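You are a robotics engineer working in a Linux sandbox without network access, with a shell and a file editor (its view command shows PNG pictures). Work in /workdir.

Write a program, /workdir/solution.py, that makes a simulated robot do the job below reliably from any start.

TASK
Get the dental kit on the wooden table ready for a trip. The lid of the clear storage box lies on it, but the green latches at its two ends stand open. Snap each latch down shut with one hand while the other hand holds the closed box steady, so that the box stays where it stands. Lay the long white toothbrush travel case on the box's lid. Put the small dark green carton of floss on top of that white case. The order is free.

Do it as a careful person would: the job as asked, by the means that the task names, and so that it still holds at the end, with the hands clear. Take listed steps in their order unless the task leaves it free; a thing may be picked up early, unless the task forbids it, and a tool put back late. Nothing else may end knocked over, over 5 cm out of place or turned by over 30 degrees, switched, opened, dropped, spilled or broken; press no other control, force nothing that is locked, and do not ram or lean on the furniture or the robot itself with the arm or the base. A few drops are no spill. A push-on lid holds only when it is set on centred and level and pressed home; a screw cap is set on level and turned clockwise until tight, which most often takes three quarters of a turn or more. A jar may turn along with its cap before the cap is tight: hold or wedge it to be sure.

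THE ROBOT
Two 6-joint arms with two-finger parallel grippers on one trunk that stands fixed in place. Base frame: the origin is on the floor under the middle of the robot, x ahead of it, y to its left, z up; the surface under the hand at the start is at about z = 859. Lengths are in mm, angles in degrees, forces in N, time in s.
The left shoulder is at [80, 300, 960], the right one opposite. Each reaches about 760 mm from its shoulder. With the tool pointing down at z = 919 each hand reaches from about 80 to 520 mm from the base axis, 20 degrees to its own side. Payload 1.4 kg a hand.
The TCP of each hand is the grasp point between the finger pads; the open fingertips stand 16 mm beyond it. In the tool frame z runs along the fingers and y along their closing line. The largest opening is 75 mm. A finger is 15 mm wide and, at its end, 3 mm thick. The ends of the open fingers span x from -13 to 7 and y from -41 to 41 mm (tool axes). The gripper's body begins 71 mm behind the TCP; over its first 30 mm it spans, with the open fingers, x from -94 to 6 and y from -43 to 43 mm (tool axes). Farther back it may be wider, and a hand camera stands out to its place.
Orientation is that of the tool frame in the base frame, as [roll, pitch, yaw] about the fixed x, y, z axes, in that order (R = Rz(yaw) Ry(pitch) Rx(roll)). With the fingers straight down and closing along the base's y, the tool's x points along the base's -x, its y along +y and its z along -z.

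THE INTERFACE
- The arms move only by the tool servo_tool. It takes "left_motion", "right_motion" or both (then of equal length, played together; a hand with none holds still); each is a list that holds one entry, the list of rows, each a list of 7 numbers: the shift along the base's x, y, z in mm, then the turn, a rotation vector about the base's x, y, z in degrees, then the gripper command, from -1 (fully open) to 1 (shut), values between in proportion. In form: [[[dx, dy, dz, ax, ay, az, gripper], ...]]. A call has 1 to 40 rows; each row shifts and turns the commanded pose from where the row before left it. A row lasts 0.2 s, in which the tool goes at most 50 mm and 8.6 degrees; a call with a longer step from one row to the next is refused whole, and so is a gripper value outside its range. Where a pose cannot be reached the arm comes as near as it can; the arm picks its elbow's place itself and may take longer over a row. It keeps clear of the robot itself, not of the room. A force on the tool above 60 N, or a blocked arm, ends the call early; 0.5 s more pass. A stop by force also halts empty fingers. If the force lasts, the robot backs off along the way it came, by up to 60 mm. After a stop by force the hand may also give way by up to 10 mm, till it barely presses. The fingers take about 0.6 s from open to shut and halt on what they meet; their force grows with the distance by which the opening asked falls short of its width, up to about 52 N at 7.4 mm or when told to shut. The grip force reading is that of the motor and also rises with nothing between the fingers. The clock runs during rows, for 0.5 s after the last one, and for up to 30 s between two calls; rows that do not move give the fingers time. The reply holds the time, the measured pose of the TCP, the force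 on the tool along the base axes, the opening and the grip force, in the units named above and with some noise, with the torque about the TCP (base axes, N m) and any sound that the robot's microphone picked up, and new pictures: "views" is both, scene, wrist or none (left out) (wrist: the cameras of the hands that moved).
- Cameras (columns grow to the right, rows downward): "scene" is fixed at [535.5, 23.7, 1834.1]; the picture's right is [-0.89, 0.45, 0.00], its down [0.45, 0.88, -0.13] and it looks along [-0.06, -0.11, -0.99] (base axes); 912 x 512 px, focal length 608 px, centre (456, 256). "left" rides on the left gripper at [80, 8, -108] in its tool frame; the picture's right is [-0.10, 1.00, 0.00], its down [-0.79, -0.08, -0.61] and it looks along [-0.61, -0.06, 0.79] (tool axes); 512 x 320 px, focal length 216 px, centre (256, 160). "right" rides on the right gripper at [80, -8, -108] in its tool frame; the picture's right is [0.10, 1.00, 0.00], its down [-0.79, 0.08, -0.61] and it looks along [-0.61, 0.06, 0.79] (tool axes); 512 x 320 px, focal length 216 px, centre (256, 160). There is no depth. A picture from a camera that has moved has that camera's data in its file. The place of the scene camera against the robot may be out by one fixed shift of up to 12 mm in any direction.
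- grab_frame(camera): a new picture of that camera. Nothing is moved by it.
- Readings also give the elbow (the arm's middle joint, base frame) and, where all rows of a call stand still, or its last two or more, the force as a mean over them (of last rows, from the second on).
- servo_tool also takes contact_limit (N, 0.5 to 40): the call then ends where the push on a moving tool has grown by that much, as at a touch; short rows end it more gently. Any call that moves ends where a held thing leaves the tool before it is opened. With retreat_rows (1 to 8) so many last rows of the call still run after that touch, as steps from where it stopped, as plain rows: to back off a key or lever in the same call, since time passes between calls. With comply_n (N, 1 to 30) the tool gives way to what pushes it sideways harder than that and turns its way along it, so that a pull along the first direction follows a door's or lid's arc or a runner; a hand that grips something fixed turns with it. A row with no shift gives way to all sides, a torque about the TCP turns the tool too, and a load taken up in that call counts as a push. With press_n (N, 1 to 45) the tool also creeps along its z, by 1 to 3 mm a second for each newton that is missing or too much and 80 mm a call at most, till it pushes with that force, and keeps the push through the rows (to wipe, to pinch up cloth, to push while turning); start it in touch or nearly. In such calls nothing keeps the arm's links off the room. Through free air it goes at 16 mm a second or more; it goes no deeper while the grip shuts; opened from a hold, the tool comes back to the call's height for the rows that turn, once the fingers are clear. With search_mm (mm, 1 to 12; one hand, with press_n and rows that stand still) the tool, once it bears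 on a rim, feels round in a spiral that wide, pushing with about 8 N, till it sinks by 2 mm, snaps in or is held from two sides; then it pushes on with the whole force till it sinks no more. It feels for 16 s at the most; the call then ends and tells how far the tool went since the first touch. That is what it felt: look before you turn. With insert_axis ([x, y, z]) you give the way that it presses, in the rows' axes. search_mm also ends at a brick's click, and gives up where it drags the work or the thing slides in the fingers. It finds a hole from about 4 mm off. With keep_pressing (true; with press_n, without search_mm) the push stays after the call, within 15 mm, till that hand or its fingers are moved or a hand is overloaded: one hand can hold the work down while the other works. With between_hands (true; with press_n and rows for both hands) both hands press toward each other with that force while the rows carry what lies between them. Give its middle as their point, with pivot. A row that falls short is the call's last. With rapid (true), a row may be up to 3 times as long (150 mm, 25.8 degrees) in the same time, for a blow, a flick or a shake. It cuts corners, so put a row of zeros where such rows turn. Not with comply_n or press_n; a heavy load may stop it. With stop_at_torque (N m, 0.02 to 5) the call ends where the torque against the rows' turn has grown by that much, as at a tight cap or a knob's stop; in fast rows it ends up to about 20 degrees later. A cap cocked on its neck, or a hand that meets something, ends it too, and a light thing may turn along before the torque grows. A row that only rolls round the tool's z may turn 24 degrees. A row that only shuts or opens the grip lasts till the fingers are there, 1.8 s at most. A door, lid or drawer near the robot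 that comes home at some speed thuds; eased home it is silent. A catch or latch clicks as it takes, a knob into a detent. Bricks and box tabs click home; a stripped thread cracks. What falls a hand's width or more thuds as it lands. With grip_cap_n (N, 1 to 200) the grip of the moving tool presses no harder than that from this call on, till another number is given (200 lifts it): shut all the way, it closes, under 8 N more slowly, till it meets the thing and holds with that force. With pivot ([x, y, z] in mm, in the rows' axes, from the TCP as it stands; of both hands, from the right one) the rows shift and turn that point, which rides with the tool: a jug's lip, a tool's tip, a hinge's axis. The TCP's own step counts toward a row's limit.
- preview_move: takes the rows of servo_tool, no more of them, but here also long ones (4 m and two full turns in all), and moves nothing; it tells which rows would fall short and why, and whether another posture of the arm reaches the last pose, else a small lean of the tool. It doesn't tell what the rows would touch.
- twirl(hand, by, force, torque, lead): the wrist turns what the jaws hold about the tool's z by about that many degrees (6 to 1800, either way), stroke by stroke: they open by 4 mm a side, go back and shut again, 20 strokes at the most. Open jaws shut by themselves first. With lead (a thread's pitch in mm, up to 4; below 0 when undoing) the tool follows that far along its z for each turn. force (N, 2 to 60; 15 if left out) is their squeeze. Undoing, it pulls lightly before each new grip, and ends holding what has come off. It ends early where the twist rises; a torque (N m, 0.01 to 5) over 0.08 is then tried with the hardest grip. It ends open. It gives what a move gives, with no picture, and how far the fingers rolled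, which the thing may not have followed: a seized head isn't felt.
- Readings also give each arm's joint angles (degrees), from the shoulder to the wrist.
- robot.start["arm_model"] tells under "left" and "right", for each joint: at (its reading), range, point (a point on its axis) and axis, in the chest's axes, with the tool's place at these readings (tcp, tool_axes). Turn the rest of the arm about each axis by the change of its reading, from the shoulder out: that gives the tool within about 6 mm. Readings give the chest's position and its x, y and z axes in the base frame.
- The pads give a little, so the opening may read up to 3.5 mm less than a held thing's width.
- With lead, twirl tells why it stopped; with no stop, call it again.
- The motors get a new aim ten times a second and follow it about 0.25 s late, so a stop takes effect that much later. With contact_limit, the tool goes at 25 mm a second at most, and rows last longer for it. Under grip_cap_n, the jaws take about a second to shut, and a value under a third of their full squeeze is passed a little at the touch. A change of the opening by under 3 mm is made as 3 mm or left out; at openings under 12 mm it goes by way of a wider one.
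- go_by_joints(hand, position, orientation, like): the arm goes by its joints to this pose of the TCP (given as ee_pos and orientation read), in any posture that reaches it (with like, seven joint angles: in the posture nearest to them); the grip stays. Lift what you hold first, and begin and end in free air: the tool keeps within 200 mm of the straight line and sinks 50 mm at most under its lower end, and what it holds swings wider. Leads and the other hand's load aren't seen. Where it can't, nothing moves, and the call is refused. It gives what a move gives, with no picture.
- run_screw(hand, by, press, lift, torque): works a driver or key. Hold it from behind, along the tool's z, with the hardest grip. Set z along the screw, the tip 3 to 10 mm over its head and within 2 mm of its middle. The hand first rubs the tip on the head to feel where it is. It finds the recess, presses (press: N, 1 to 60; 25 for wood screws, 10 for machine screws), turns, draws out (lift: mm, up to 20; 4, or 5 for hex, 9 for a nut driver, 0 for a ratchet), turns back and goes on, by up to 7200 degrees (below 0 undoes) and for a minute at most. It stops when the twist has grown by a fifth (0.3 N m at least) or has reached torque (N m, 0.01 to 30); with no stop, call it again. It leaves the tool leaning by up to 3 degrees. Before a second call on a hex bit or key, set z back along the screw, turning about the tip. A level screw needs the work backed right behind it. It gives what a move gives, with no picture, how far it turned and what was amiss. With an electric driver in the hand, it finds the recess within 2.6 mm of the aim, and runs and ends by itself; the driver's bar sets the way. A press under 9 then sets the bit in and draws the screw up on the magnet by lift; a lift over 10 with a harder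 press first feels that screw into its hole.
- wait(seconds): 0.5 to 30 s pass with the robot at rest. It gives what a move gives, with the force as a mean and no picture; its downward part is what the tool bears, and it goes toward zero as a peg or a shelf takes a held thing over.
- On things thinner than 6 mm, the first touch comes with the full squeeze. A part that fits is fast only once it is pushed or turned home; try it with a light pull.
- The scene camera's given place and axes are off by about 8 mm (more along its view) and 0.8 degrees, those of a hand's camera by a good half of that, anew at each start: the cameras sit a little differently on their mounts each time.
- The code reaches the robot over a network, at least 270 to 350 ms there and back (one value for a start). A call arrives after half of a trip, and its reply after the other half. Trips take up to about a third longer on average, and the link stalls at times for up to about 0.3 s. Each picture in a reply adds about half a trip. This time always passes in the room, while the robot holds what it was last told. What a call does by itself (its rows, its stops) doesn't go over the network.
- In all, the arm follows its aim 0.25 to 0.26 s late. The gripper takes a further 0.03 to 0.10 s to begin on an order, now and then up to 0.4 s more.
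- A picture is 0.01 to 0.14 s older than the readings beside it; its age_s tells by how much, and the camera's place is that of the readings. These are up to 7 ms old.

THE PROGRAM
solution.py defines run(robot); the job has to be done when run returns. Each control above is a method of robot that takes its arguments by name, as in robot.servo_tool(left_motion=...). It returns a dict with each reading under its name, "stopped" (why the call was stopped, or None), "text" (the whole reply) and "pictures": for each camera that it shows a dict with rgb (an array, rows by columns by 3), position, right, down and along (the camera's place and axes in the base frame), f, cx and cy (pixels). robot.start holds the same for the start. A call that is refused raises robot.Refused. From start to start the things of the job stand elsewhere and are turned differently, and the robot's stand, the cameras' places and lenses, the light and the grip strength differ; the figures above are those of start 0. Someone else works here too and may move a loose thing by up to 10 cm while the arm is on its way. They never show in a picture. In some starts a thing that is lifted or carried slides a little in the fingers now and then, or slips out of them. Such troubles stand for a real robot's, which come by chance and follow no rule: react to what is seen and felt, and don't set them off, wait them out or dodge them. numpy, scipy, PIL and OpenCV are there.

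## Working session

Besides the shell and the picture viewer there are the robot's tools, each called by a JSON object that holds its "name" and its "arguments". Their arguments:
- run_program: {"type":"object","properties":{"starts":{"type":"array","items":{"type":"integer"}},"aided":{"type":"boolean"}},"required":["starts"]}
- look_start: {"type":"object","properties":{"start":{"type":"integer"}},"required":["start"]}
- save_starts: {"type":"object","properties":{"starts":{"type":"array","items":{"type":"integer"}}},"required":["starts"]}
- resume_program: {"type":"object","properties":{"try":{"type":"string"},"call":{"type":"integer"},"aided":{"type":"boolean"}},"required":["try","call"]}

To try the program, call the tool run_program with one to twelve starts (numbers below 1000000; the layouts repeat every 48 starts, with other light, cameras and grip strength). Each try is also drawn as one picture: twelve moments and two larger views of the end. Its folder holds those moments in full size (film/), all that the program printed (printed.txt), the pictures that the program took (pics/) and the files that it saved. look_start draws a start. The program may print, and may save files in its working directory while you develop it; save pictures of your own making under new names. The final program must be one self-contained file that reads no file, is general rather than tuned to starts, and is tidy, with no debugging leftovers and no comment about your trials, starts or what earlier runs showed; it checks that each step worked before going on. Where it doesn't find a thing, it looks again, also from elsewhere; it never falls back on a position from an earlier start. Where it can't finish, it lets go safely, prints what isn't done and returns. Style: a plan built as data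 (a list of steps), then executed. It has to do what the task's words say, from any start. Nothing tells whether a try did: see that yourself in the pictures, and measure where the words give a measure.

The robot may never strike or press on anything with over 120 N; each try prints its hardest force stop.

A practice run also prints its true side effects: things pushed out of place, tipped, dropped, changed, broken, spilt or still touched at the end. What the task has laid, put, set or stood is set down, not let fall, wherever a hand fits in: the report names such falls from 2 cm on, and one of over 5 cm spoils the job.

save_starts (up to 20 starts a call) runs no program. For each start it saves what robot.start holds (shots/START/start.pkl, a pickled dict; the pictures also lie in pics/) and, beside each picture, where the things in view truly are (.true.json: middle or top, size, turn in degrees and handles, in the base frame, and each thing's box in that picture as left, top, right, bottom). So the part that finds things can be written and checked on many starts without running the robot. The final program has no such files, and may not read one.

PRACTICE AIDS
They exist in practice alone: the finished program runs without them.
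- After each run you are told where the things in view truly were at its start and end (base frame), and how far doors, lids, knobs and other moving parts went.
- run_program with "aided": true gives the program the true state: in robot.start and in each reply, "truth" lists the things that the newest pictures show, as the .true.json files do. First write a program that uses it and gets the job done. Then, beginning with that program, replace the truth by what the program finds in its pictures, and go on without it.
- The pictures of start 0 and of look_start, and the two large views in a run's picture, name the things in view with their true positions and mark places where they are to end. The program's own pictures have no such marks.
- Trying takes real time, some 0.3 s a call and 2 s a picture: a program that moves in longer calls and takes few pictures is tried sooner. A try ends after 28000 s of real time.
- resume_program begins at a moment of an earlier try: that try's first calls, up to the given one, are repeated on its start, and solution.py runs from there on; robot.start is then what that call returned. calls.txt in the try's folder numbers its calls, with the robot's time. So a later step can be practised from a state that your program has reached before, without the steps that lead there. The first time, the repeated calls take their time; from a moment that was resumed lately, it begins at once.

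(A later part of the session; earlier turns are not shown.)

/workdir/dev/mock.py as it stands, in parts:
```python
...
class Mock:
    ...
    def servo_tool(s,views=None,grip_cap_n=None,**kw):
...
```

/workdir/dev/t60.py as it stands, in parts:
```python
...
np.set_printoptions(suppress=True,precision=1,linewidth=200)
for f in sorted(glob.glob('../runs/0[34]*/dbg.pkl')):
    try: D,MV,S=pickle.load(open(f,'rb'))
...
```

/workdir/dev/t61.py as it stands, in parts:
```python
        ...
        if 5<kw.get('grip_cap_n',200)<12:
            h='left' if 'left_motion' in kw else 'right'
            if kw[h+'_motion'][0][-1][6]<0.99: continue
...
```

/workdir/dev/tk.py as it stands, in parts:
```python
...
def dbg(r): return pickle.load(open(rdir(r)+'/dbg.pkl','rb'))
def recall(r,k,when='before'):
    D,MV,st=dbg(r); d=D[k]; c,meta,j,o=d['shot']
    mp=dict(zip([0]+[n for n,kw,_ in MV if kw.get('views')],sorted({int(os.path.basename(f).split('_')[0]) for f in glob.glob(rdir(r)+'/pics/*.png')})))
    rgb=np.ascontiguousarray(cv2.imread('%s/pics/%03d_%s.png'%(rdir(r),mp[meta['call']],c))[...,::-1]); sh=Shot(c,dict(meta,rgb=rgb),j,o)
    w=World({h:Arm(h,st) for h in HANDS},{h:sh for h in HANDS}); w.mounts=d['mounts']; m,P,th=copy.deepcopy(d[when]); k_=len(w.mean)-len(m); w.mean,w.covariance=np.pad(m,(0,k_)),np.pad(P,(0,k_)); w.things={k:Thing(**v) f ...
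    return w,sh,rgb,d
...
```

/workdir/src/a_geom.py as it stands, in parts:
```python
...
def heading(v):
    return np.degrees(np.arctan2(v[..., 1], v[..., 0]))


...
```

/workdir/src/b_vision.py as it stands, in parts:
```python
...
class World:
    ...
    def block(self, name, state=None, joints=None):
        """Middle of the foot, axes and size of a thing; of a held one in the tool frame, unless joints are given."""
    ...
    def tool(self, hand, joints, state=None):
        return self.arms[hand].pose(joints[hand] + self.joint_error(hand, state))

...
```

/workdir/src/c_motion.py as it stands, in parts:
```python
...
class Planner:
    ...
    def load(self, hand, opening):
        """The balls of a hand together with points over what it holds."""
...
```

View /workdir/dev/z.png

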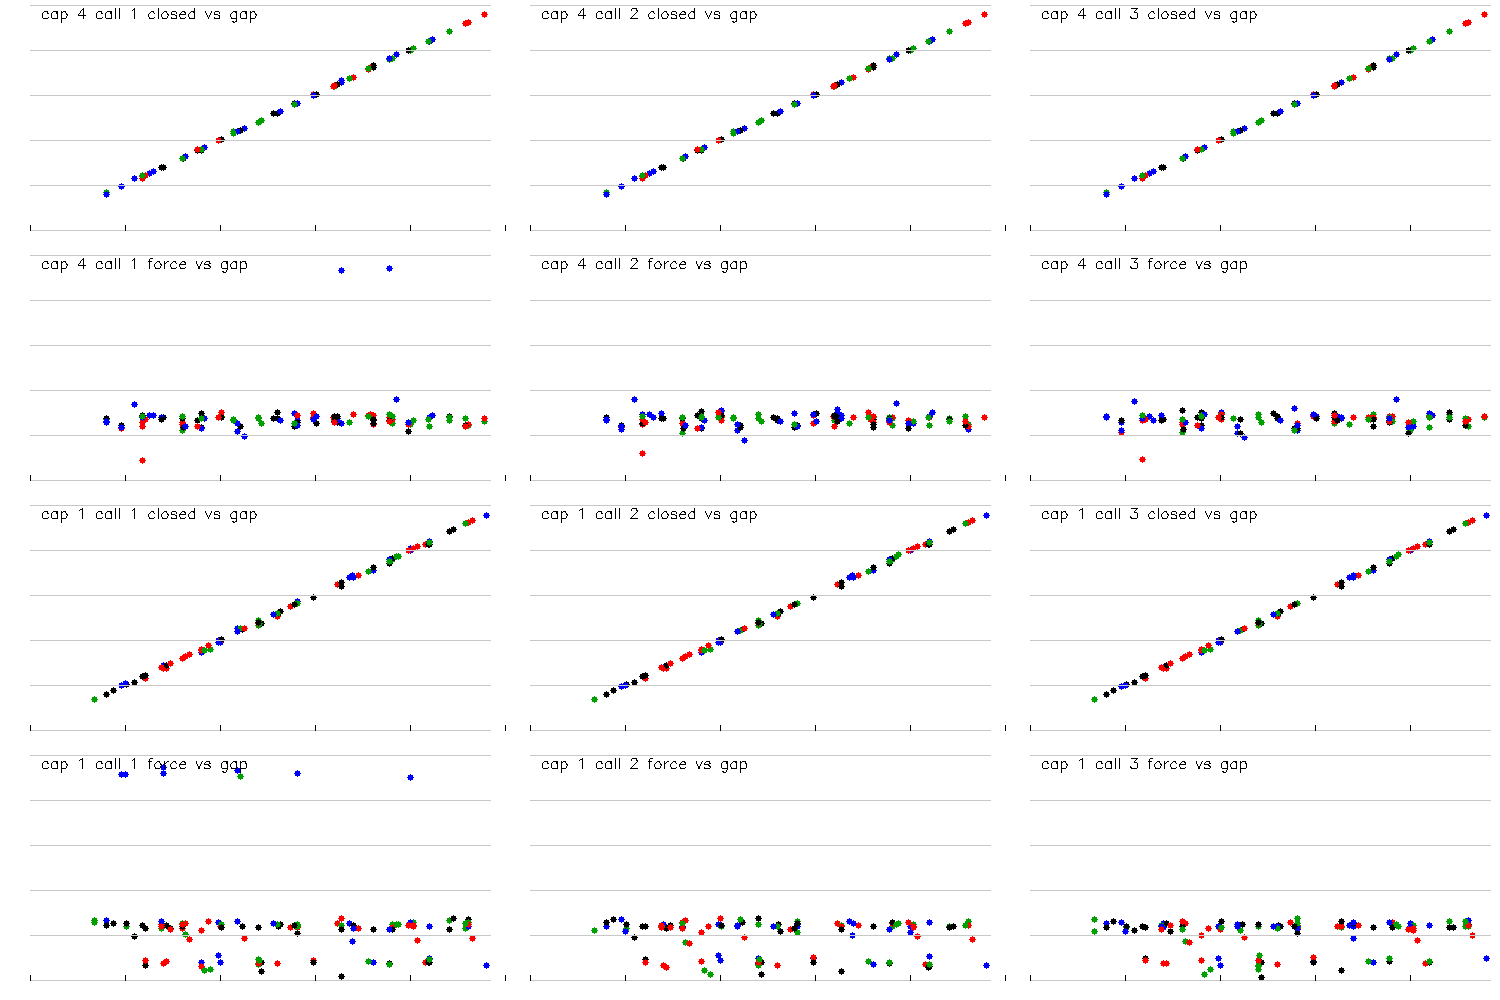

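```bash
cd /workdir/dev && cat > t64.py <<'E'
import pickle,sys,glob,numpy as np,cv2
L=pickle.load(open('../runs/051_start120/g.pkl','rb'))
ok=[(i,b[1]+b[2]*0.02) for i,(k,a,b,c) in enumerate(L) if 8<b[2]<25 and b[1]-b[0]>1]
I,V=np.array(ok).T
im=np.full((700,1400,3),255,np.uint8)
rows=[]
for i,(k,a,b,c) in enumerate(L):
    W=np.median(V[np.argsort(abs(I-i))[:5]]); ask=b[0]; tg=round(ask)
    rows.append((W-ask,W-tg,b[1]-ask,b[2],c[2],a[1]%1,W,bool(b[4] or c[4]),k))
    col=(0,0,255) if b[2]>40 else (255,0,255) if abs(b[2]-7*max(b[1]-ask,0))>8 else (0,140,0)
    cv2.circle(im,(int(100+(W-ask)*140),int(600-min(b[2],28)*20)),3,col,-1)
    cv2.circle(im,(int(800+(W-ask)*140),int(600-(W-tg)*140)),3,col,-1)
for v in range(5):
    for o in(100,800): cv2.line(im,(o+v*140,0),(o+v*140,700),(200,200,200))
cv2.imwrite('z.png',im)
for r in sorted(rows):
    if r[0]<1.25: print('%.2f %.1f %.1f F%.0f a%.1f W%.1f %s|'%(r[0],r[1],r[2],r[3],r[5],r[6],'S' if r[7] else ''),end=' ')
E
python3 t64.py
```

```text
-0.23 -0.2 0.0 F3 a0.7 W50.8 | -0.18 -0.2 0.3 F0 a0.3 W50.8 | -0.15 -0.1 0.2 F2 a0.8 W50.9 | -0.11 -0.1 0.0 F3 a0.7 W50.9 | -0.11 -0.2 0.1 F3 a0.8 W50.8 | -0.11 -0.2 0.1 F2 a0.9 W50.8 | -0.08 -0.1 0.4 F0 a0.3 W50.9 | -0.07 -0.1 0.3 F2 a0.8 W50.9 | -0.06 0.0 0.1 F2 a0.9 W51.0 | -0.05 -0.2 -0.0 F3 a0.4 W50.8 | -0.04 -0.1 0.3 F2 a0.9 W50.9 | -0.02 -0.0 0.4 F0 a0.4 W51.0 | -0.00 -0.2 0.2 F2 a0.6 W50.8 | 0.04 -0.2 0.4 F2 a0.9 W50.8 | 0.04 -0.2 0.2 F2 a0.6 W50.8 | 0.05 -0.2 0.2 F4 a0.2 W50.8 | 0.06 -0.1 0.2 F3 a0.7 W50.9 | 0.06 -0.2 0.4 F3 a0.6 W50.8 | 0.11 -0.2 0.2 F4 a0.1 W50.8 | 0.15 -0.1 0.2 F3 a0.7 W50.9 | 0.19 -0.2 0.2 F4 a0.0 W50.8 | 0.20 -0.2 0.4 F2 a0.7 W50.8 | 0.20 -0.2 0.4 F2 a0.8 W50.8 | 0.23 -0.2 0.4 F4 a0.6 W50.8 | 0.24 -0.1 0.4 F3 a0.5 W50.9 | 0.24 -0.1 -0.0 F15 a0.1 W50.9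 | 0.25 -0.2 0.4 F3 a0.5 W50.8 | 0.26 0.0 0.4 F3 a0.9 W51.0 | 0.26 -0.2 0.2 F5 a0.2 W50.8 | 0.27 -0.2 0.5 F3 a0.7 W50.8 | 0.28 -0.0 -0.1 F15 a0.9 W51.0 | 0.28 -0.2 -0.1 F58 a0.8 W50.8 | 0.29 0.0 -0.2 F15 a0.0 W51.0 | 0.29 -0.0 -0.1 F16 a0.9 W51.0 | 0.30 0.8 0.3 F3 a0.5 W50.8 | 0.30 -0.0 0.5 F3 a0.8 W51.0 | 0.31 -0.1 0.4 F3 a0.6 W50.9 | 0.32 0.8 0.3 F5 a0.1 W50.8 | 0.34 -0.1 0.5 F3 a0.6 W50.9 | 0.34 -0.1 -0.1 F58 a0.9 W50.9 | 0.34 0.8 0.5 F5 a0.0 W50.8 | 0.36 0.8 0.5 F3 a0.7 W50.8 | 0.37 0.8 0.5 F3 a0.6 W50.8 | 0.39 -0.0 -0.2 F58 a0.7 W51.0 | 0.44 0.8 0.5 F5 a0.9 W50.8 | 0.44 -0.0 0.7 F3 a0.6 W51.0 | 0.45 0.8 0.0 F58 a0.6 W50.8 S| 0.45 0.8 -0.1 F58 a0.8 W50.8 S| 0.46 0.8 0.7 F4 a0.4 W50.8 | 0.47 0.9 -0.0 F59 a0.0 W50.9 S| 0.47 0.8 0.7 F4 a0.5 W50.8 | 0.48 0.8 0.1 F58 a0.6 W50.8 S| 0.52 1.0 0.6 F4 a0.5 W51.0 | 0.52 1.0 -0.0 F58 a0.6 W51.0 S| 0.52 0.8 0.2 F59 a0.5 W50.8 S| 0.52 0.0 -0.1 F58 a0.7 W51.0 S| 0.54 0.8 0.7 F4 a0.2 W50.8 | 0.54 0.8 0.6 F7 a0.6 W50.8 | 0.55 0.9 0.7 F4 a0.2 W50.9 | 0.56 0.8 0.6 F4 a0.4 W50.8 | 0.59 0.9 0.5 F6 a0.9 W50.9 | 0.59 0.7 0.1 F58 a0.4 W50.7 S| 0.60 0.7 0.1 F58 a0.3 W50.7 S| 0.60 0.8 0.8 F5 a0.0 W50.8 | 0.62 0.8 0.6 F6 a0.8 W50.8 | 0.63 0.8 0.7 F6 a0.9 W50.8 | 0.63 0.8 0.8 F5 a0.0 W50.8 | 0.64 1.1 -0.0 F58 a0.7 W51.1 S| 0.64 0.8 0.8 F4 a0.3 W50.8 | 0.66 0.8 0.2 F60 a0.8 W50.8 S| 0.68 0.9 0.2 F58 a0.4 W50.9 S| 0.68 0.7 0.2 F59 a0.5 W50.7 S| 0.69 1.0 0.1 F58 a0.5 W51.0 S| 0.70 0.7 0.2 F60 a0.5 W50.7 S| 0.71 0.9 0.2 F59 a0.4 W50.9 S| 0.72 0.8 0.7 F5 a0.0 W50.8 | 0.75 0.8 0.2 F60 a0.4 W50.8 | 0.75 1.0 0.2 F58 a0.7 W51.0 S| 0.77 0.8 0.6 F7 a0.6 W50.8 | 0.77 0.8 0.6 F6 a0.6 W50.8 | 0.80 0.8 0.8 F5 a0.0 W50.8 | 0.80 0.8 0.8 F7 a0.8 W50.8 | 0.81 0.8 1.1 F5 a0.1 W50.8 | 0.84 0.8 0.9 F6 a0.7 W50.8 | 0.87 0.9 0.8 F8 a0.3 W50.9 | 0.88 0.9 0.8 F7 a0.5 W50.9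 | 0.88 1.0 0.3 F59 a0.6 W51.0 | 0.89 0.8 0.8 F7 a0.2 W50.8 | 0.89 1.0 0.3 F59 a0.3 W51.0 | 0.90 0.8 0.9 F7 a0.4 W50.8 | 0.90 1.0 0.7 F8 a0.6 W51.0 | 0.90 1.0 0.7 F7 a0.0 W51.0 | 0.91 0.8 0.4 F59 a0.3 W50.8 | 0.92 0.8 0.9 F7 a0.2 W50.8 | 0.93 0.8 0.9 F7 a0.8 W50.8 | 0.93 1.0 0.9 F5 a0.2 W51.0 | 0.93 0.8 1.0 F8 a0.5 W50.8 | 0.94 0.8 0.9 F6 a0.8 W50.8 | 0.94 0.8 0.9 F7 a0.6 W50.8 | 0.95 0.9 0.9 F8 a0.5 W50.9 | 0.96 1.0 0.9 F6 a0.8 W51.0 | 0.96 0.8 0.9 F8 a0.4 W50.8 | 0.97 0.9 0.9 F8 a0.4 W50.9 | 0.99 1.0 0.8 F7 a0.8 W51.0 | 0.99 0.9 0.9 F6 a0.8 W50.9 | 1.03 0.9 0.9 F6 a0.8 W50.9 | 1.04 0.8 0.9 F8 a0.0 W50.8 | 1.05 0.8 1.1 F5 a0.9 W50.8 | 1.06 0.8 1.1 F6 a0.0 W50.8 | 1.06 0.9 1.0 F7 a0.8 W50.9 | 1.07 1.0 0.8 F7 a0.8 W51.0 | 1.09 0.8 1.1 F6 a0.7 W50.8 | 1.11 0.8 0.9 F8 a0.5 W50.8 | 1.11 1.0 1.0 F7 a0.9 W51.0 | 1.12 0.9 1.0 F8 a0.0 W50.9 | 1.13 0.8 1.1 F6 a0.8 W50.8 | 1.17 0.9 1.1 F8 a0.5 W50.9 | 1.17 0.8 1.1 F7 a0.6 W50.8 | 1.19 0.8 1.2 F8 a0.7 W50.8 | 1.19 0.7 1.1 F9 a0.3 W50.7 | 1.22 0.8 1.3 F6 a0.8 W50.8 | 1.23 0.8 1.1 F7 a0.6 W50.8 | 1.25 0.8 1.3 F7 a0.6 W50.8 | 
```

View /workdir/dev/z.png

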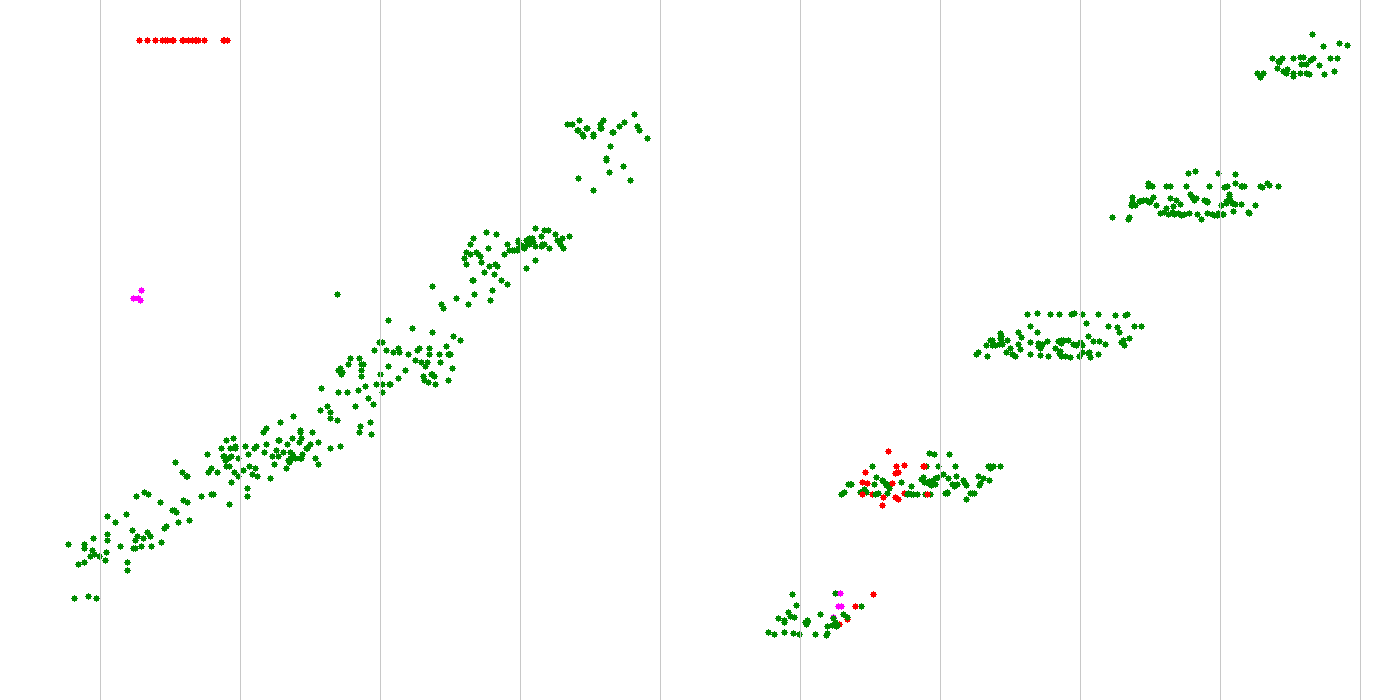

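```bash
cd /workdir && for f in runs/0[34]*/log.txt; do awk '/put \(.floss/{p=1} /put \(.case/{p=0} p&&/width/{printf "%s ",$2} END{printf "| "}' $f; done; cat > solution.py <<'E'
import numpy as np, pickle
def run(robot):
    rng=np.random.default_rng(1); R=[robot.start]
    h=min(('left','right'),key=lambda h:robot.start[h+'_ee_pos'][2]); W=29.4 if h=='left' else 51
    def raw(w,n=4,dz=0,**k):
        R[0]=r=robot.servo_tool(**{h+'_motion':[[[0,0,dz/n,0,0,0,1-w/37.5]]*n]},**k)
        if r['stopped'] or 'crack' in r['text'] or r[h+'_grasp_force']>20: print('[!',r['stopped'],'crack' in r['text'],w,r[h+'_gripper_width'],r[h+'_grasp_force'],']',end=' ')
        return r[h+'_gripper_width'],r[h+'_grasp_force']
    for i in range(50):
        width=W+rng.uniform(-1.2,1.2)
        for k,o in enumerate(width-np.arange(-0.5,7,1.5)):
            a=raw(o+6,grip_cap_n=200)[0]; ask=a-round(a-o)+0.13
            w,f=raw(ask)
            if f>4.5: break
        w2,f2=raw(ask,4,15); raw(ask,4,-15)
        print('%d:%.1f/%.0f,%.0f'%(k,w,f,f2),end=' '); raw(W+22)
E
```

```text
45.1 45.1 45.1 45.1 45.1 | 44.7 44.7 44.5 44.5 44.7 | 44.8 44.8 44.8 44.8 44.8 | 43.5 43.5 43.5 43.5 43.5 | 45.1 45.1 45.1 45.1 45.1 | 42.6 42.6 42.6 42.6 42.9 | 44.2 44.2 44.2 44.2 44.2 | 28.7 28.7 28.7 28.7 28.7 | 43.5 43.5 43.5 43.5 43.5 | 27.7 27.7 27.7 27.7 27.7 | 28.6 28.6 28.6 28.6 28.4 | 43.7 43.7 41.9 42.6 42.1 | 43.4 43.4 43.4 43.4 43.2 | 27.3 27.3 27.3 27.3 27.3 | 47.7 47.7 47.7 47.7 47.7 | 27.2 27.2 27.2 27.2 27.2 | 42.4 42.4 42.4 42.4 42.4 | 44.8 44.8 44.8 44.8 44.8 | 44.4 44.4 44.4 44.4 44.4 | 29.4 29.4 29.4 29.4 29.4 | 28.3 28.3 28.3 28.3 28.3 | 27.6 27.6 27.6 27.6 27.6 | 47.7 47.7 47.7 45.0 45.0 | 28.2 28.2 28.2 28.2 28.2 | 44.8 44.8 44.8 44.8 44.8 44.8 | 44.0 44.0 44.0 44.0 44.0 | 26.9 26.9 26.9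 26.9 26.9 | 42.1 42.1 42.1 42.1 42.1 | 28.8 28.8 28.6 28.6 28.6 | 28.1 28.1 28.1 28.1 28.1 | 42.0 42.0 42.0 42.0 42.0 | 45.1 45.1 45.1 45.1 45.1 | 43.2 43.2 43.2 43.2 43.2 | | 28.1 28.1 28.1 28.1 28.1 | 28.3 28.3 28.3 28.3 28.3 | 28.1 28.1 28.1 28.1 28.1 | 26.0 26.0 26.0 26.0 25.8 | 45.1 45.1 45.1 45.1 45.1 | 43.7 43.7 43.7 43.7 43.7 | 45.0 45.0 45.0 45.0 45.0 45.0 | 38.0 38.5 38.5 38.5 38.5 | 28.2 28.2 28.2 28.2 28.2 | 43.5 43.5 43.5 43.5 43.5 | 29.0 29.0 29.0 29.0 28.9 | 
```

{"name": "resume_program", "arguments": {"try": "040_start120", "call": 68}}

```text
start 120: the program ran to its end; ended at 903 s after 404 calls; force stops 0; side effects: none; picture: runs/053_start120/film.png
truly, at the start (base frame, mm): clear storage box middle [515.0, -81.0, 890.0], turned 178.0 degrees; clear box front latch middle [526.0, 60.0, 937.0], turned to 90.0 degrees (shut 0.0, open 90.0); clear box back latch middle [515.0, -223.0, 937.0], turned to 90.0 degrees (shut 0.0, open 90.0); toothbrush travel case middle [579.0, -279.0, 872.0], turned 106.0 degrees; clear box lid middle [515.0, -81.0, 931.0], turned 178.0 degrees; mint floss pack middle [473.0, 134.0, 865.0], turned -150.0 degrees; throat lozenges pack middle [538.0, 152.0, 875.0], turned -174.0 degrees; floss picks box middle [514.0, -121.0, 874.0], turned 178.0 degrees; toothbrush middle [545.0, -94.0, 898.0], turned 178.0 degrees; cotton scarf middle [612.0, 471.0, 856.0], its own corners [[334.0, 699.0, 856.0], [389.0, 206.0, 858.0], [887.0, 248.0, 856.0], [832.0, 741.0, 856.0]], 100% lying open; whitening strips box middle [503.0, -10.0, 874.0], turned 178.0 degrees; guest towel middle [715.0, -573.0, 856.0], its own corners [[444.0, -442.0, 856.0], [466.0, -732.0, 859.0], [967.0, -697.0, 856.0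], [945.0, -406.0, 857.0]], 100% lying open; battery tester button middle [819.0, -274.0, 875.0], slid to -0.0 (shut 0.0, open 2.0); battery tester middle [835.0, -260.0, 866.0], turned -92.0 degrees; rechargeable battery middle [795.0, -111.0, 866.0], turned -80.0 degrees
truly, at the end (base frame, mm): clear storage box middle [516.0, -80.0, 890.0], turned 177.0 degrees; clear box front latch middle [527.0, 53.0, 919.0], turned to -0.0 degrees (shut 0.0, open 90.0); clear box back latch middle [515.0, -213.0, 919.0], turned to -0.0 degrees (shut 0.0, open 90.0); toothbrush travel case middle [578.0, -282.0, 872.0], turned 105.0 degrees; clear box lid middle [516.0, -80.0, 931.0], turned 177.0 degrees; mint floss pack middle [473.0, 134.0, 865.0], turned -150.0 degrees; floss picks box middle [515.0, -120.0, 874.0], turned 177.0 degrees; toothbrush middle [546.0, -93.0, 898.0], turned 177.0 degrees; battery tester button middle [819.0, -274.0, 875.0], slid to -0.0 (shut 0.0, open 2.0); battery tester middle [835.0, -260.0, 866.0], turned -92.0 degrees; whitening strips box middle [504.0, -9.0, 874.0], turned 177.0 degrees; rechargeable battery middle [795.0, -111.0, 866.0], turned -80.0 degrees; rechargeable battery middle [792.0, -80.0, 866.0], turned -84.0 degrees; rechargeable battery middle [789.0, -50.0, 866.0], turned -88.0 degrees; guest towel middle [715.0, -573.0, 856.0], its own corners [[444.0, -442.0, 856.0], [466.0, -732.0, 859.0], [967.0, -697.0, 856.0], [945.0, -406.0, 857.0]], 100% lying open; battery dish middle [787.0, -35.0, 864.0], turned -84.0 degrees
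truly, parts that move: clear box front latch turns from 0 (shut) to 90 (open) degrees: 90 at the start, -0 to 90 on the way, -0 at the end; clear box back latch turns from 0 (shut) to 90 (open) degrees: 90 at the start, -0 to 90 on the way, -0 at the end; battery tester button slides from 0 (shut) to 2 (open) mm: -0 at the start, -0 to -0 on the way, -0 at the end
1:51.0/8,7 3:50.4/16,16 1:50.6/10,10 2:50.6/6,7 1:50.6/10,9 1:50.6/6,7 2:50.6/9,10 1:50.6/7,7 2:50.6/9,10 1:50.6/10,9 2:50.6/10,10 1:50.6/6,7 1:50.6/9,10 2:50.6/10,10 2:50.4/16,16 1:50.6/7,6 1:50.6/10,10 1:50.6/7,6 1:50.6/10,9 1:50.6/9,10 2:50.6/10,10 1:50.6/10,10 1:50.6/7,7 2:50.8/5,5 3:50.4/16,16 2:50.4/10,10 2:50.4/10,9 1:50.6/7,7 1:50.6/10,9 2:50.6/6,6 1:50.6/6,6 1:50.4/8,8 2:50.2/10,9 2:50.4/10,10 2:50.4/10,10 2:50.6/7,6 1:50.4/9,9 2:50.4/9,9 2:50.6/15,15 1:50.6/9,9 2:50.6/9,8 2:50.6/9,10 2:50.6/9,9 1:50.6/10,10 2:50.6/10,9 1:50.8/7,6 1:50.8/6,6 2:50.6/9,9 1:50.6/9,9 2:50.6/10,10
```

{"name": "resume_program", "arguments": {"try": "040_start120", "call": 98}}

```text
start 120: the program ran to its end; ended at 1337 s after 606 calls; force stops 0; side effects: none; picture: runs/054_start120/film.png
truly, at the start (base frame, mm): clear storage box middle [515.0, -81.0, 890.0], turned 178.0 degrees; clear box front latch middle [526.0, 60.0, 937.0], turned to 90.0 degrees (shut 0.0, open 90.0); clear box back latch middle [515.0, -223.0, 937.0], turned to 90.0 degrees (shut 0.0, open 90.0); toothbrush travel case middle [579.0, -279.0, 872.0], turned 106.0 degrees; clear box lid middle [515.0, -81.0, 931.0], turned 178.0 degrees; mint floss pack middle [473.0, 134.0, 865.0], turned -150.0 degrees; throat lozenges pack middle [538.0, 152.0, 875.0], turned -174.0 degrees; floss picks box middle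 [514.0, -121.0, 874.0], turned 178.0 degrees; toothbrush middle [545.0, -94.0, 898.0], turned 178.0 degrees; cotton scarf middle [612.0, 471.0, 856.0], its own corners [[334.0, 699.0, 856.0], [389.0, 206.0, 858.0], [887.0, 248.0, 856.0], [832.0, 741.0, 856.0]], 100% lying open; whitening strips box middle [503.0, -10.0, 874.0], turned 178.0 degrees; guest towel middle [715.0, -573.0, 856.0], its own corners [[444.0, -442.0, 856.0], [466.0, -732.0, 859.0], [967.0, -697.0, 856.0], [945.0, -406.0, 857.0]], 100% lying open; battery tester button middle [819.0, -274.0, 875.0], slid to -0.0 (shut 0.0, open 2.0); battery tester middle [835.0, -260.0, 866.0], turned -92.0 degrees; rechargeable battery middle [795.0, -111.0, 866.0], turned -80.0 degrees
truly, at the end (base frame, mm): clear storage box middle [516.0, -80.0, 890.0], turned 177.0 degrees; clear box front latch middle [527.0, 53.0, 919.0], turned to -0.0 degrees (shut 0.0, open 90.0); clear box back latch middle [515.0, -213.0, 919.0], turned to -0.0 degrees (shut 0.0, open 90.0); toothbrush travel case middle [512.0, -72.0, 953.0], turned 174.0 degrees; clear box lid middle [516.0, -80.0, 931.0], turned 177.0 degrees; mint floss pack middle [486.0, 132.0, 865.0], turned -153.0 degrees; throat lozenges pack middle [538.0, 152.0, 875.0], turned -174.0 degrees; whitening strips box middle [504.0, -9.0, 874.0], turned 177.0 degrees; toothbrush middle [546.0, -93.0, 898.0], turned 177.0 degrees; floss picks box middle [515.0, -120.0, 874.0], turned 177.0 degrees; rechargeable battery middle [780.0, 43.0, 866.0], turned -88.0 degrees; rechargeable battery middle [783.0, 12.0, 866.0], turned -84.0 degrees; rechargeable battery middle [786.0, -19.0, 866.0], turned -80.0 degrees; battery dish middle [787.0, -35.0, 864.0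], turned -84.0 degrees; rechargeable battery middle [789.0, -50.0, 866.0], turned -88.0 degrees; cotton scarf middle [612.0, 471.0, 856.0], its own corners [[334.0, 699.0, 856.0], [389.0, 206.0, 858.0], [887.0, 248.0, 856.0], [832.0, 741.0, 856.0]], 100% lying open
truly, parts that move: clear box front latch turns from 0 (shut) to 90 (open) degrees: 90 at the start, -0 to 90 on the way, -0 at the end; clear box back latch turns from 0 (shut) to 90 (open) degrees: 90 at the start, -0 to 90 on the way, -0 at the end; battery tester button slides from 0 (shut) to 2 (open) mm: -0 at the start, -0 to -0 on the way, -0 at the end
1:29.4/6,6 3:27.7/6,7 2:27.7/8,7 2:28.6/5,4 2:27.9/7,7 4:23.9/0,0 4:25.0/0,0 4:23.9/0,0 4:23.9/0,0 4:23.1/0,0 4:23.9/0,0 4:23.9/0,0 4:23.1/0,0 2:28.1/6,6 2:27.9/8,8 4:23.9/0,0 4:22.9/0,0 4:23.9/0,0 4:22.9/0,0 4:22.9/0,0 4:25.0/0,0 4:23.9/0,0 4:23.9/0,0 4:25.0/0,0 4:25.0/0,0 4:24.8/0,0 4:23.7/0,0 4:23.7/0,0 4:22.9/0,0 4:24.8/0,0 4:23.9/0,0 4:22.9/0,0 4:23.9/0,0 4:25.0/0,0 4:23.9/0,0 4:25.0/0,0 4:22.9/0,0 4:23.9/0,0 4:23.9/0,0 1:27.9/6,6 2:28.1/6,6 2:28.1/5,5 3:26.9/10,10 4:22.9/0,0 4:25.0/0,0 4:23.9/0,0 4:23.9/0,0 4:25.0/0,0 4:22.9/0,0 4:25.0/0,0
```

```bash
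cd /workdir/dev && cat > t65.py <<'E'
from tk import *
np.set_printoptions(suppress=True,precision=1,linewidth=200)
for f in sorted(glob.glob('../runs/0[34]*/dbg.pkl')):
    run=f.split('/')[2].replace('_start',':')
    D,MV,S=pickle.load(open(f,'rb'))
    for i,(n,kw,r) in enumerate(MV):
        if kw.get('grip_cap_n',200)<10:
            h='left' if 'left_motion' in kw else 'right'
            if kw[h+'_motion'][0][0][6]<0.99: continue
            k=max(j for j,d in enumerate(D) if d['shot'][1]['call']<n)
            w,sh,rgb,d=recall(run,k,'after'); tr=d['truth']['mint floss pack']
            o,A,s=w.block('floss'); p,T=w.tool(h,sh.joints); y=T[:,1]
            At=rot(Z,tr['yaw']); j=abs(y@At).argmax(); turn=(heading(y)-tr['yaw']+45)%90-45; tb=(heading(y)-heading(A[:,0])+45)%90-45
            tip=p+T@[0.5,0,16]
            print(run,'w%.0f ex %+.1f roll %+.0f turn %+.0f (bel %+.0f) tilt %.0f'%(tr['size'][j],r[h+'_gripper_width']-tr['size'][j],np.degrees(np.arcsin(y[2])),turn,tb,np.degrees(np.arcsin(T[2,0]))),'tip',np.array([(tip-o)@np.cross(y,Z),(tip-o)@y,(tip-o)[2]]))
E
python3 t65.py
```

```text
032:57 w46 ex -0.9 roll -5 turn +6 (bel +7) tilt 27 tip [-0.5 -0.7  6.5]
032:73 w46 ex -1.3 roll +2 turn -2 (bel -1) tilt -46 tip [2.2 1.1 9.3]
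032:75 w45 ex -0.2 roll +0 turn +1 (bel +0) tilt -34 tip [0.7 2.4 7.5]
032:76 w44 ex -0.5 roll +0 turn +1 (bel +0) tilt -37 tip [ 0.9 -0.1  7.8]
033:57 w46 ex -0.9 roll -5 turn +7 (bel +6) tilt 26 tip [-1.6  0.6  6.3]
033:59 w43 ex -0.4 roll +0 turn -1 (bel +1) tilt -43 tip [2.5 0.8 7.4]
033:61 w45 ex -0.8 roll +1 turn -0 (bel +0) tilt -40 tip [2.  0.2 6.8]
033:75 w30 ex -1.3 roll +0 turn +3 (bel +0) tilt -41 tip [ 2.3 -0.3 11.7]
033:76 w44 ex -0.5 roll -0 turn +1 (bel -0) tilt -37 tip [ 4.3 -0.4  5.5]
034:100 w29 ex -1.3 roll -0 turn -0 (bel -1) tilt -43 tip [0.6 1.2 9.6]
034:101 w29 ex -0.4 roll -1 turn +1 (bel +0) tilt 34 tip [-1.3 -1.6  7.4]
034:102 w43 ex +0.7 roll -3 turn -3 (bel -4) tilt -45 tip [ 2.7 -1.2  7. ]
034:103 w44 ex -0.6 roll -0 turn -1 (bel -1) tilt -34 tip [-0.  -1.1  5.4]
034:104 w28 ex -0.7 roll -0 turn -1 (bel -0) tilt -39 tip [ 2.3 -0.1  7.7]
034:105 w46 ex +1.7 roll -7 turn +8 (bel +8) tilt 23 tip [-2.  -1.9  9.7]
034:106 w29 ex -1.8 roll -1 turn +1 (bel +1) tilt 21 tip [-1.1 -1.1  5.3]
034:107 w43 ex -0.6 roll +1 turn -1 (bel +0) tilt -41 tip [0.9 1.1 5. ]
034:96 w45 ex -0.2 roll -0 turn -1 (bel -0) tilt -41 tip [1.5 0.5 7.4]
034:97 w45 ex -0.6 roll -0 turn -1 (bel -0) tilt -41 tip [ 0.9 -0.5  7.6]
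034:98 w30 ex -0.6 roll -1 turn -2 (bel -0) tilt -42 tip [-1.7  0.   6.6]
034:99 w29 ex -0.7 roll -1 turn -0 (bel -0) tilt -43 tip [-0.4 -0.7  6.2]
039:102 w28 ex -0.4 roll -4 turn -1 (bel -1) tilt -45 tip [0.3 0.2 7. ]
039:105 w46 ex +1.7 roll -6 turn +7 (bel +7) tilt 21 tip [-1.1 -3.3 10.7]
039:108 w29 ex -0.8 roll -0 turn +1 (bel +0) tilt 16 tip [0.2 0.2 6.2]
039:109 w45 ex -0.2 roll +1 turn +0 (bel +0) tilt -39 tip [2.3 0.6 6.8]
039:109 w45 ex -0.2 roll +1 turn +0 (bel +0) tilt -39 tip [-0.3  1.2  7.1]
039:110 w45 ex -1.0 roll -0 turn +0 (bel -0) tilt -39 tip [ 2.3 -2.   6.8]
039:111 w29 ex -2.1 roll -0 turn -0 (bel -0) tilt -31 tip [0.2 1.1 7.1]
039:112 w43 ex -0.9 roll -0 turn -0 (bel +0) tilt -39 tip [ 1.8 -0.4  8.5]
039:113 w29 ex -0.2 roll +0 turn +1 (bel +1) tilt -32 tip [ 0.3 -0.5  6.8]
039:114 w29 ex -0.9 roll -4 turn -11 (bel +1) tilt -46 tip [ 0.3  1.5 12.2]
039:116 w43 ex -1.0 roll +0 turn -0 (bel +0) tilt -34 tip [-0.7  0.3  6. ]
039:57 w46 ex -0.9 roll -5 turn +6 (bel +6) tilt 26 tip [-2.6  0.8  5.4]
039:99 w44 ex -0.8 roll -1 turn +0 (bel +0) tilt -38 tip [ 0.2 -0.8  7.7]
040:117 w29 ex -0.9 roll -0 turn +0 (bel +0) tilt -33 tip [ 0.5 -0.   5.5]
040:118 w29 ex -0.7 roll -1 turn +0 (bel -1) tilt -31 tip [2.2 2.2 7. ]
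040:119 w29 ex -0.9 roll +1 turn +1 (bel +1) tilt -34 tip [3.1 0.9 8.2]
040:120 w29 ex -3.0 roll -5 turn -3 (bel -2) tilt -40 tip [ 0.3 -1.3  7.6]
040:121 w46 ex -0.9 roll -1 turn +0 (bel +1) tilt -46 tip [ 2.2 -0.9  8.7]
040:122 w44 ex -0.3 roll +1 turn +2 (bel +0) tilt -38 tip [0.8 0.8 9.1]
040:123 w45 ex +0.0 roll -0 turn +2 (bel +0) tilt -34 tip [-1.1  0.8  6.2]
040:123 w45 ex +0.0 roll -0 turn +1 (bel -0) tilt -34 tip [-0.3 -0.4  7.2]
040:80 w44 ex -6.0 roll -1 turn -3 (bel -3) tilt -34 tip [1.4 0.1 6.8]
040:81 w29 ex -0.8 roll +1 turn +0 (bel +0) tilt 26 tip [-1.5  0.3  6.3]
040:82 w44 ex -0.5 roll -1 turn +0 (bel +0) tilt -36 tip [ 2.6 -0.6  6.1]
040:83 w29 ex +0.0 roll +0 turn +3 (bel +1) tilt -26 tip [-0.3  0.2  6.7]
```

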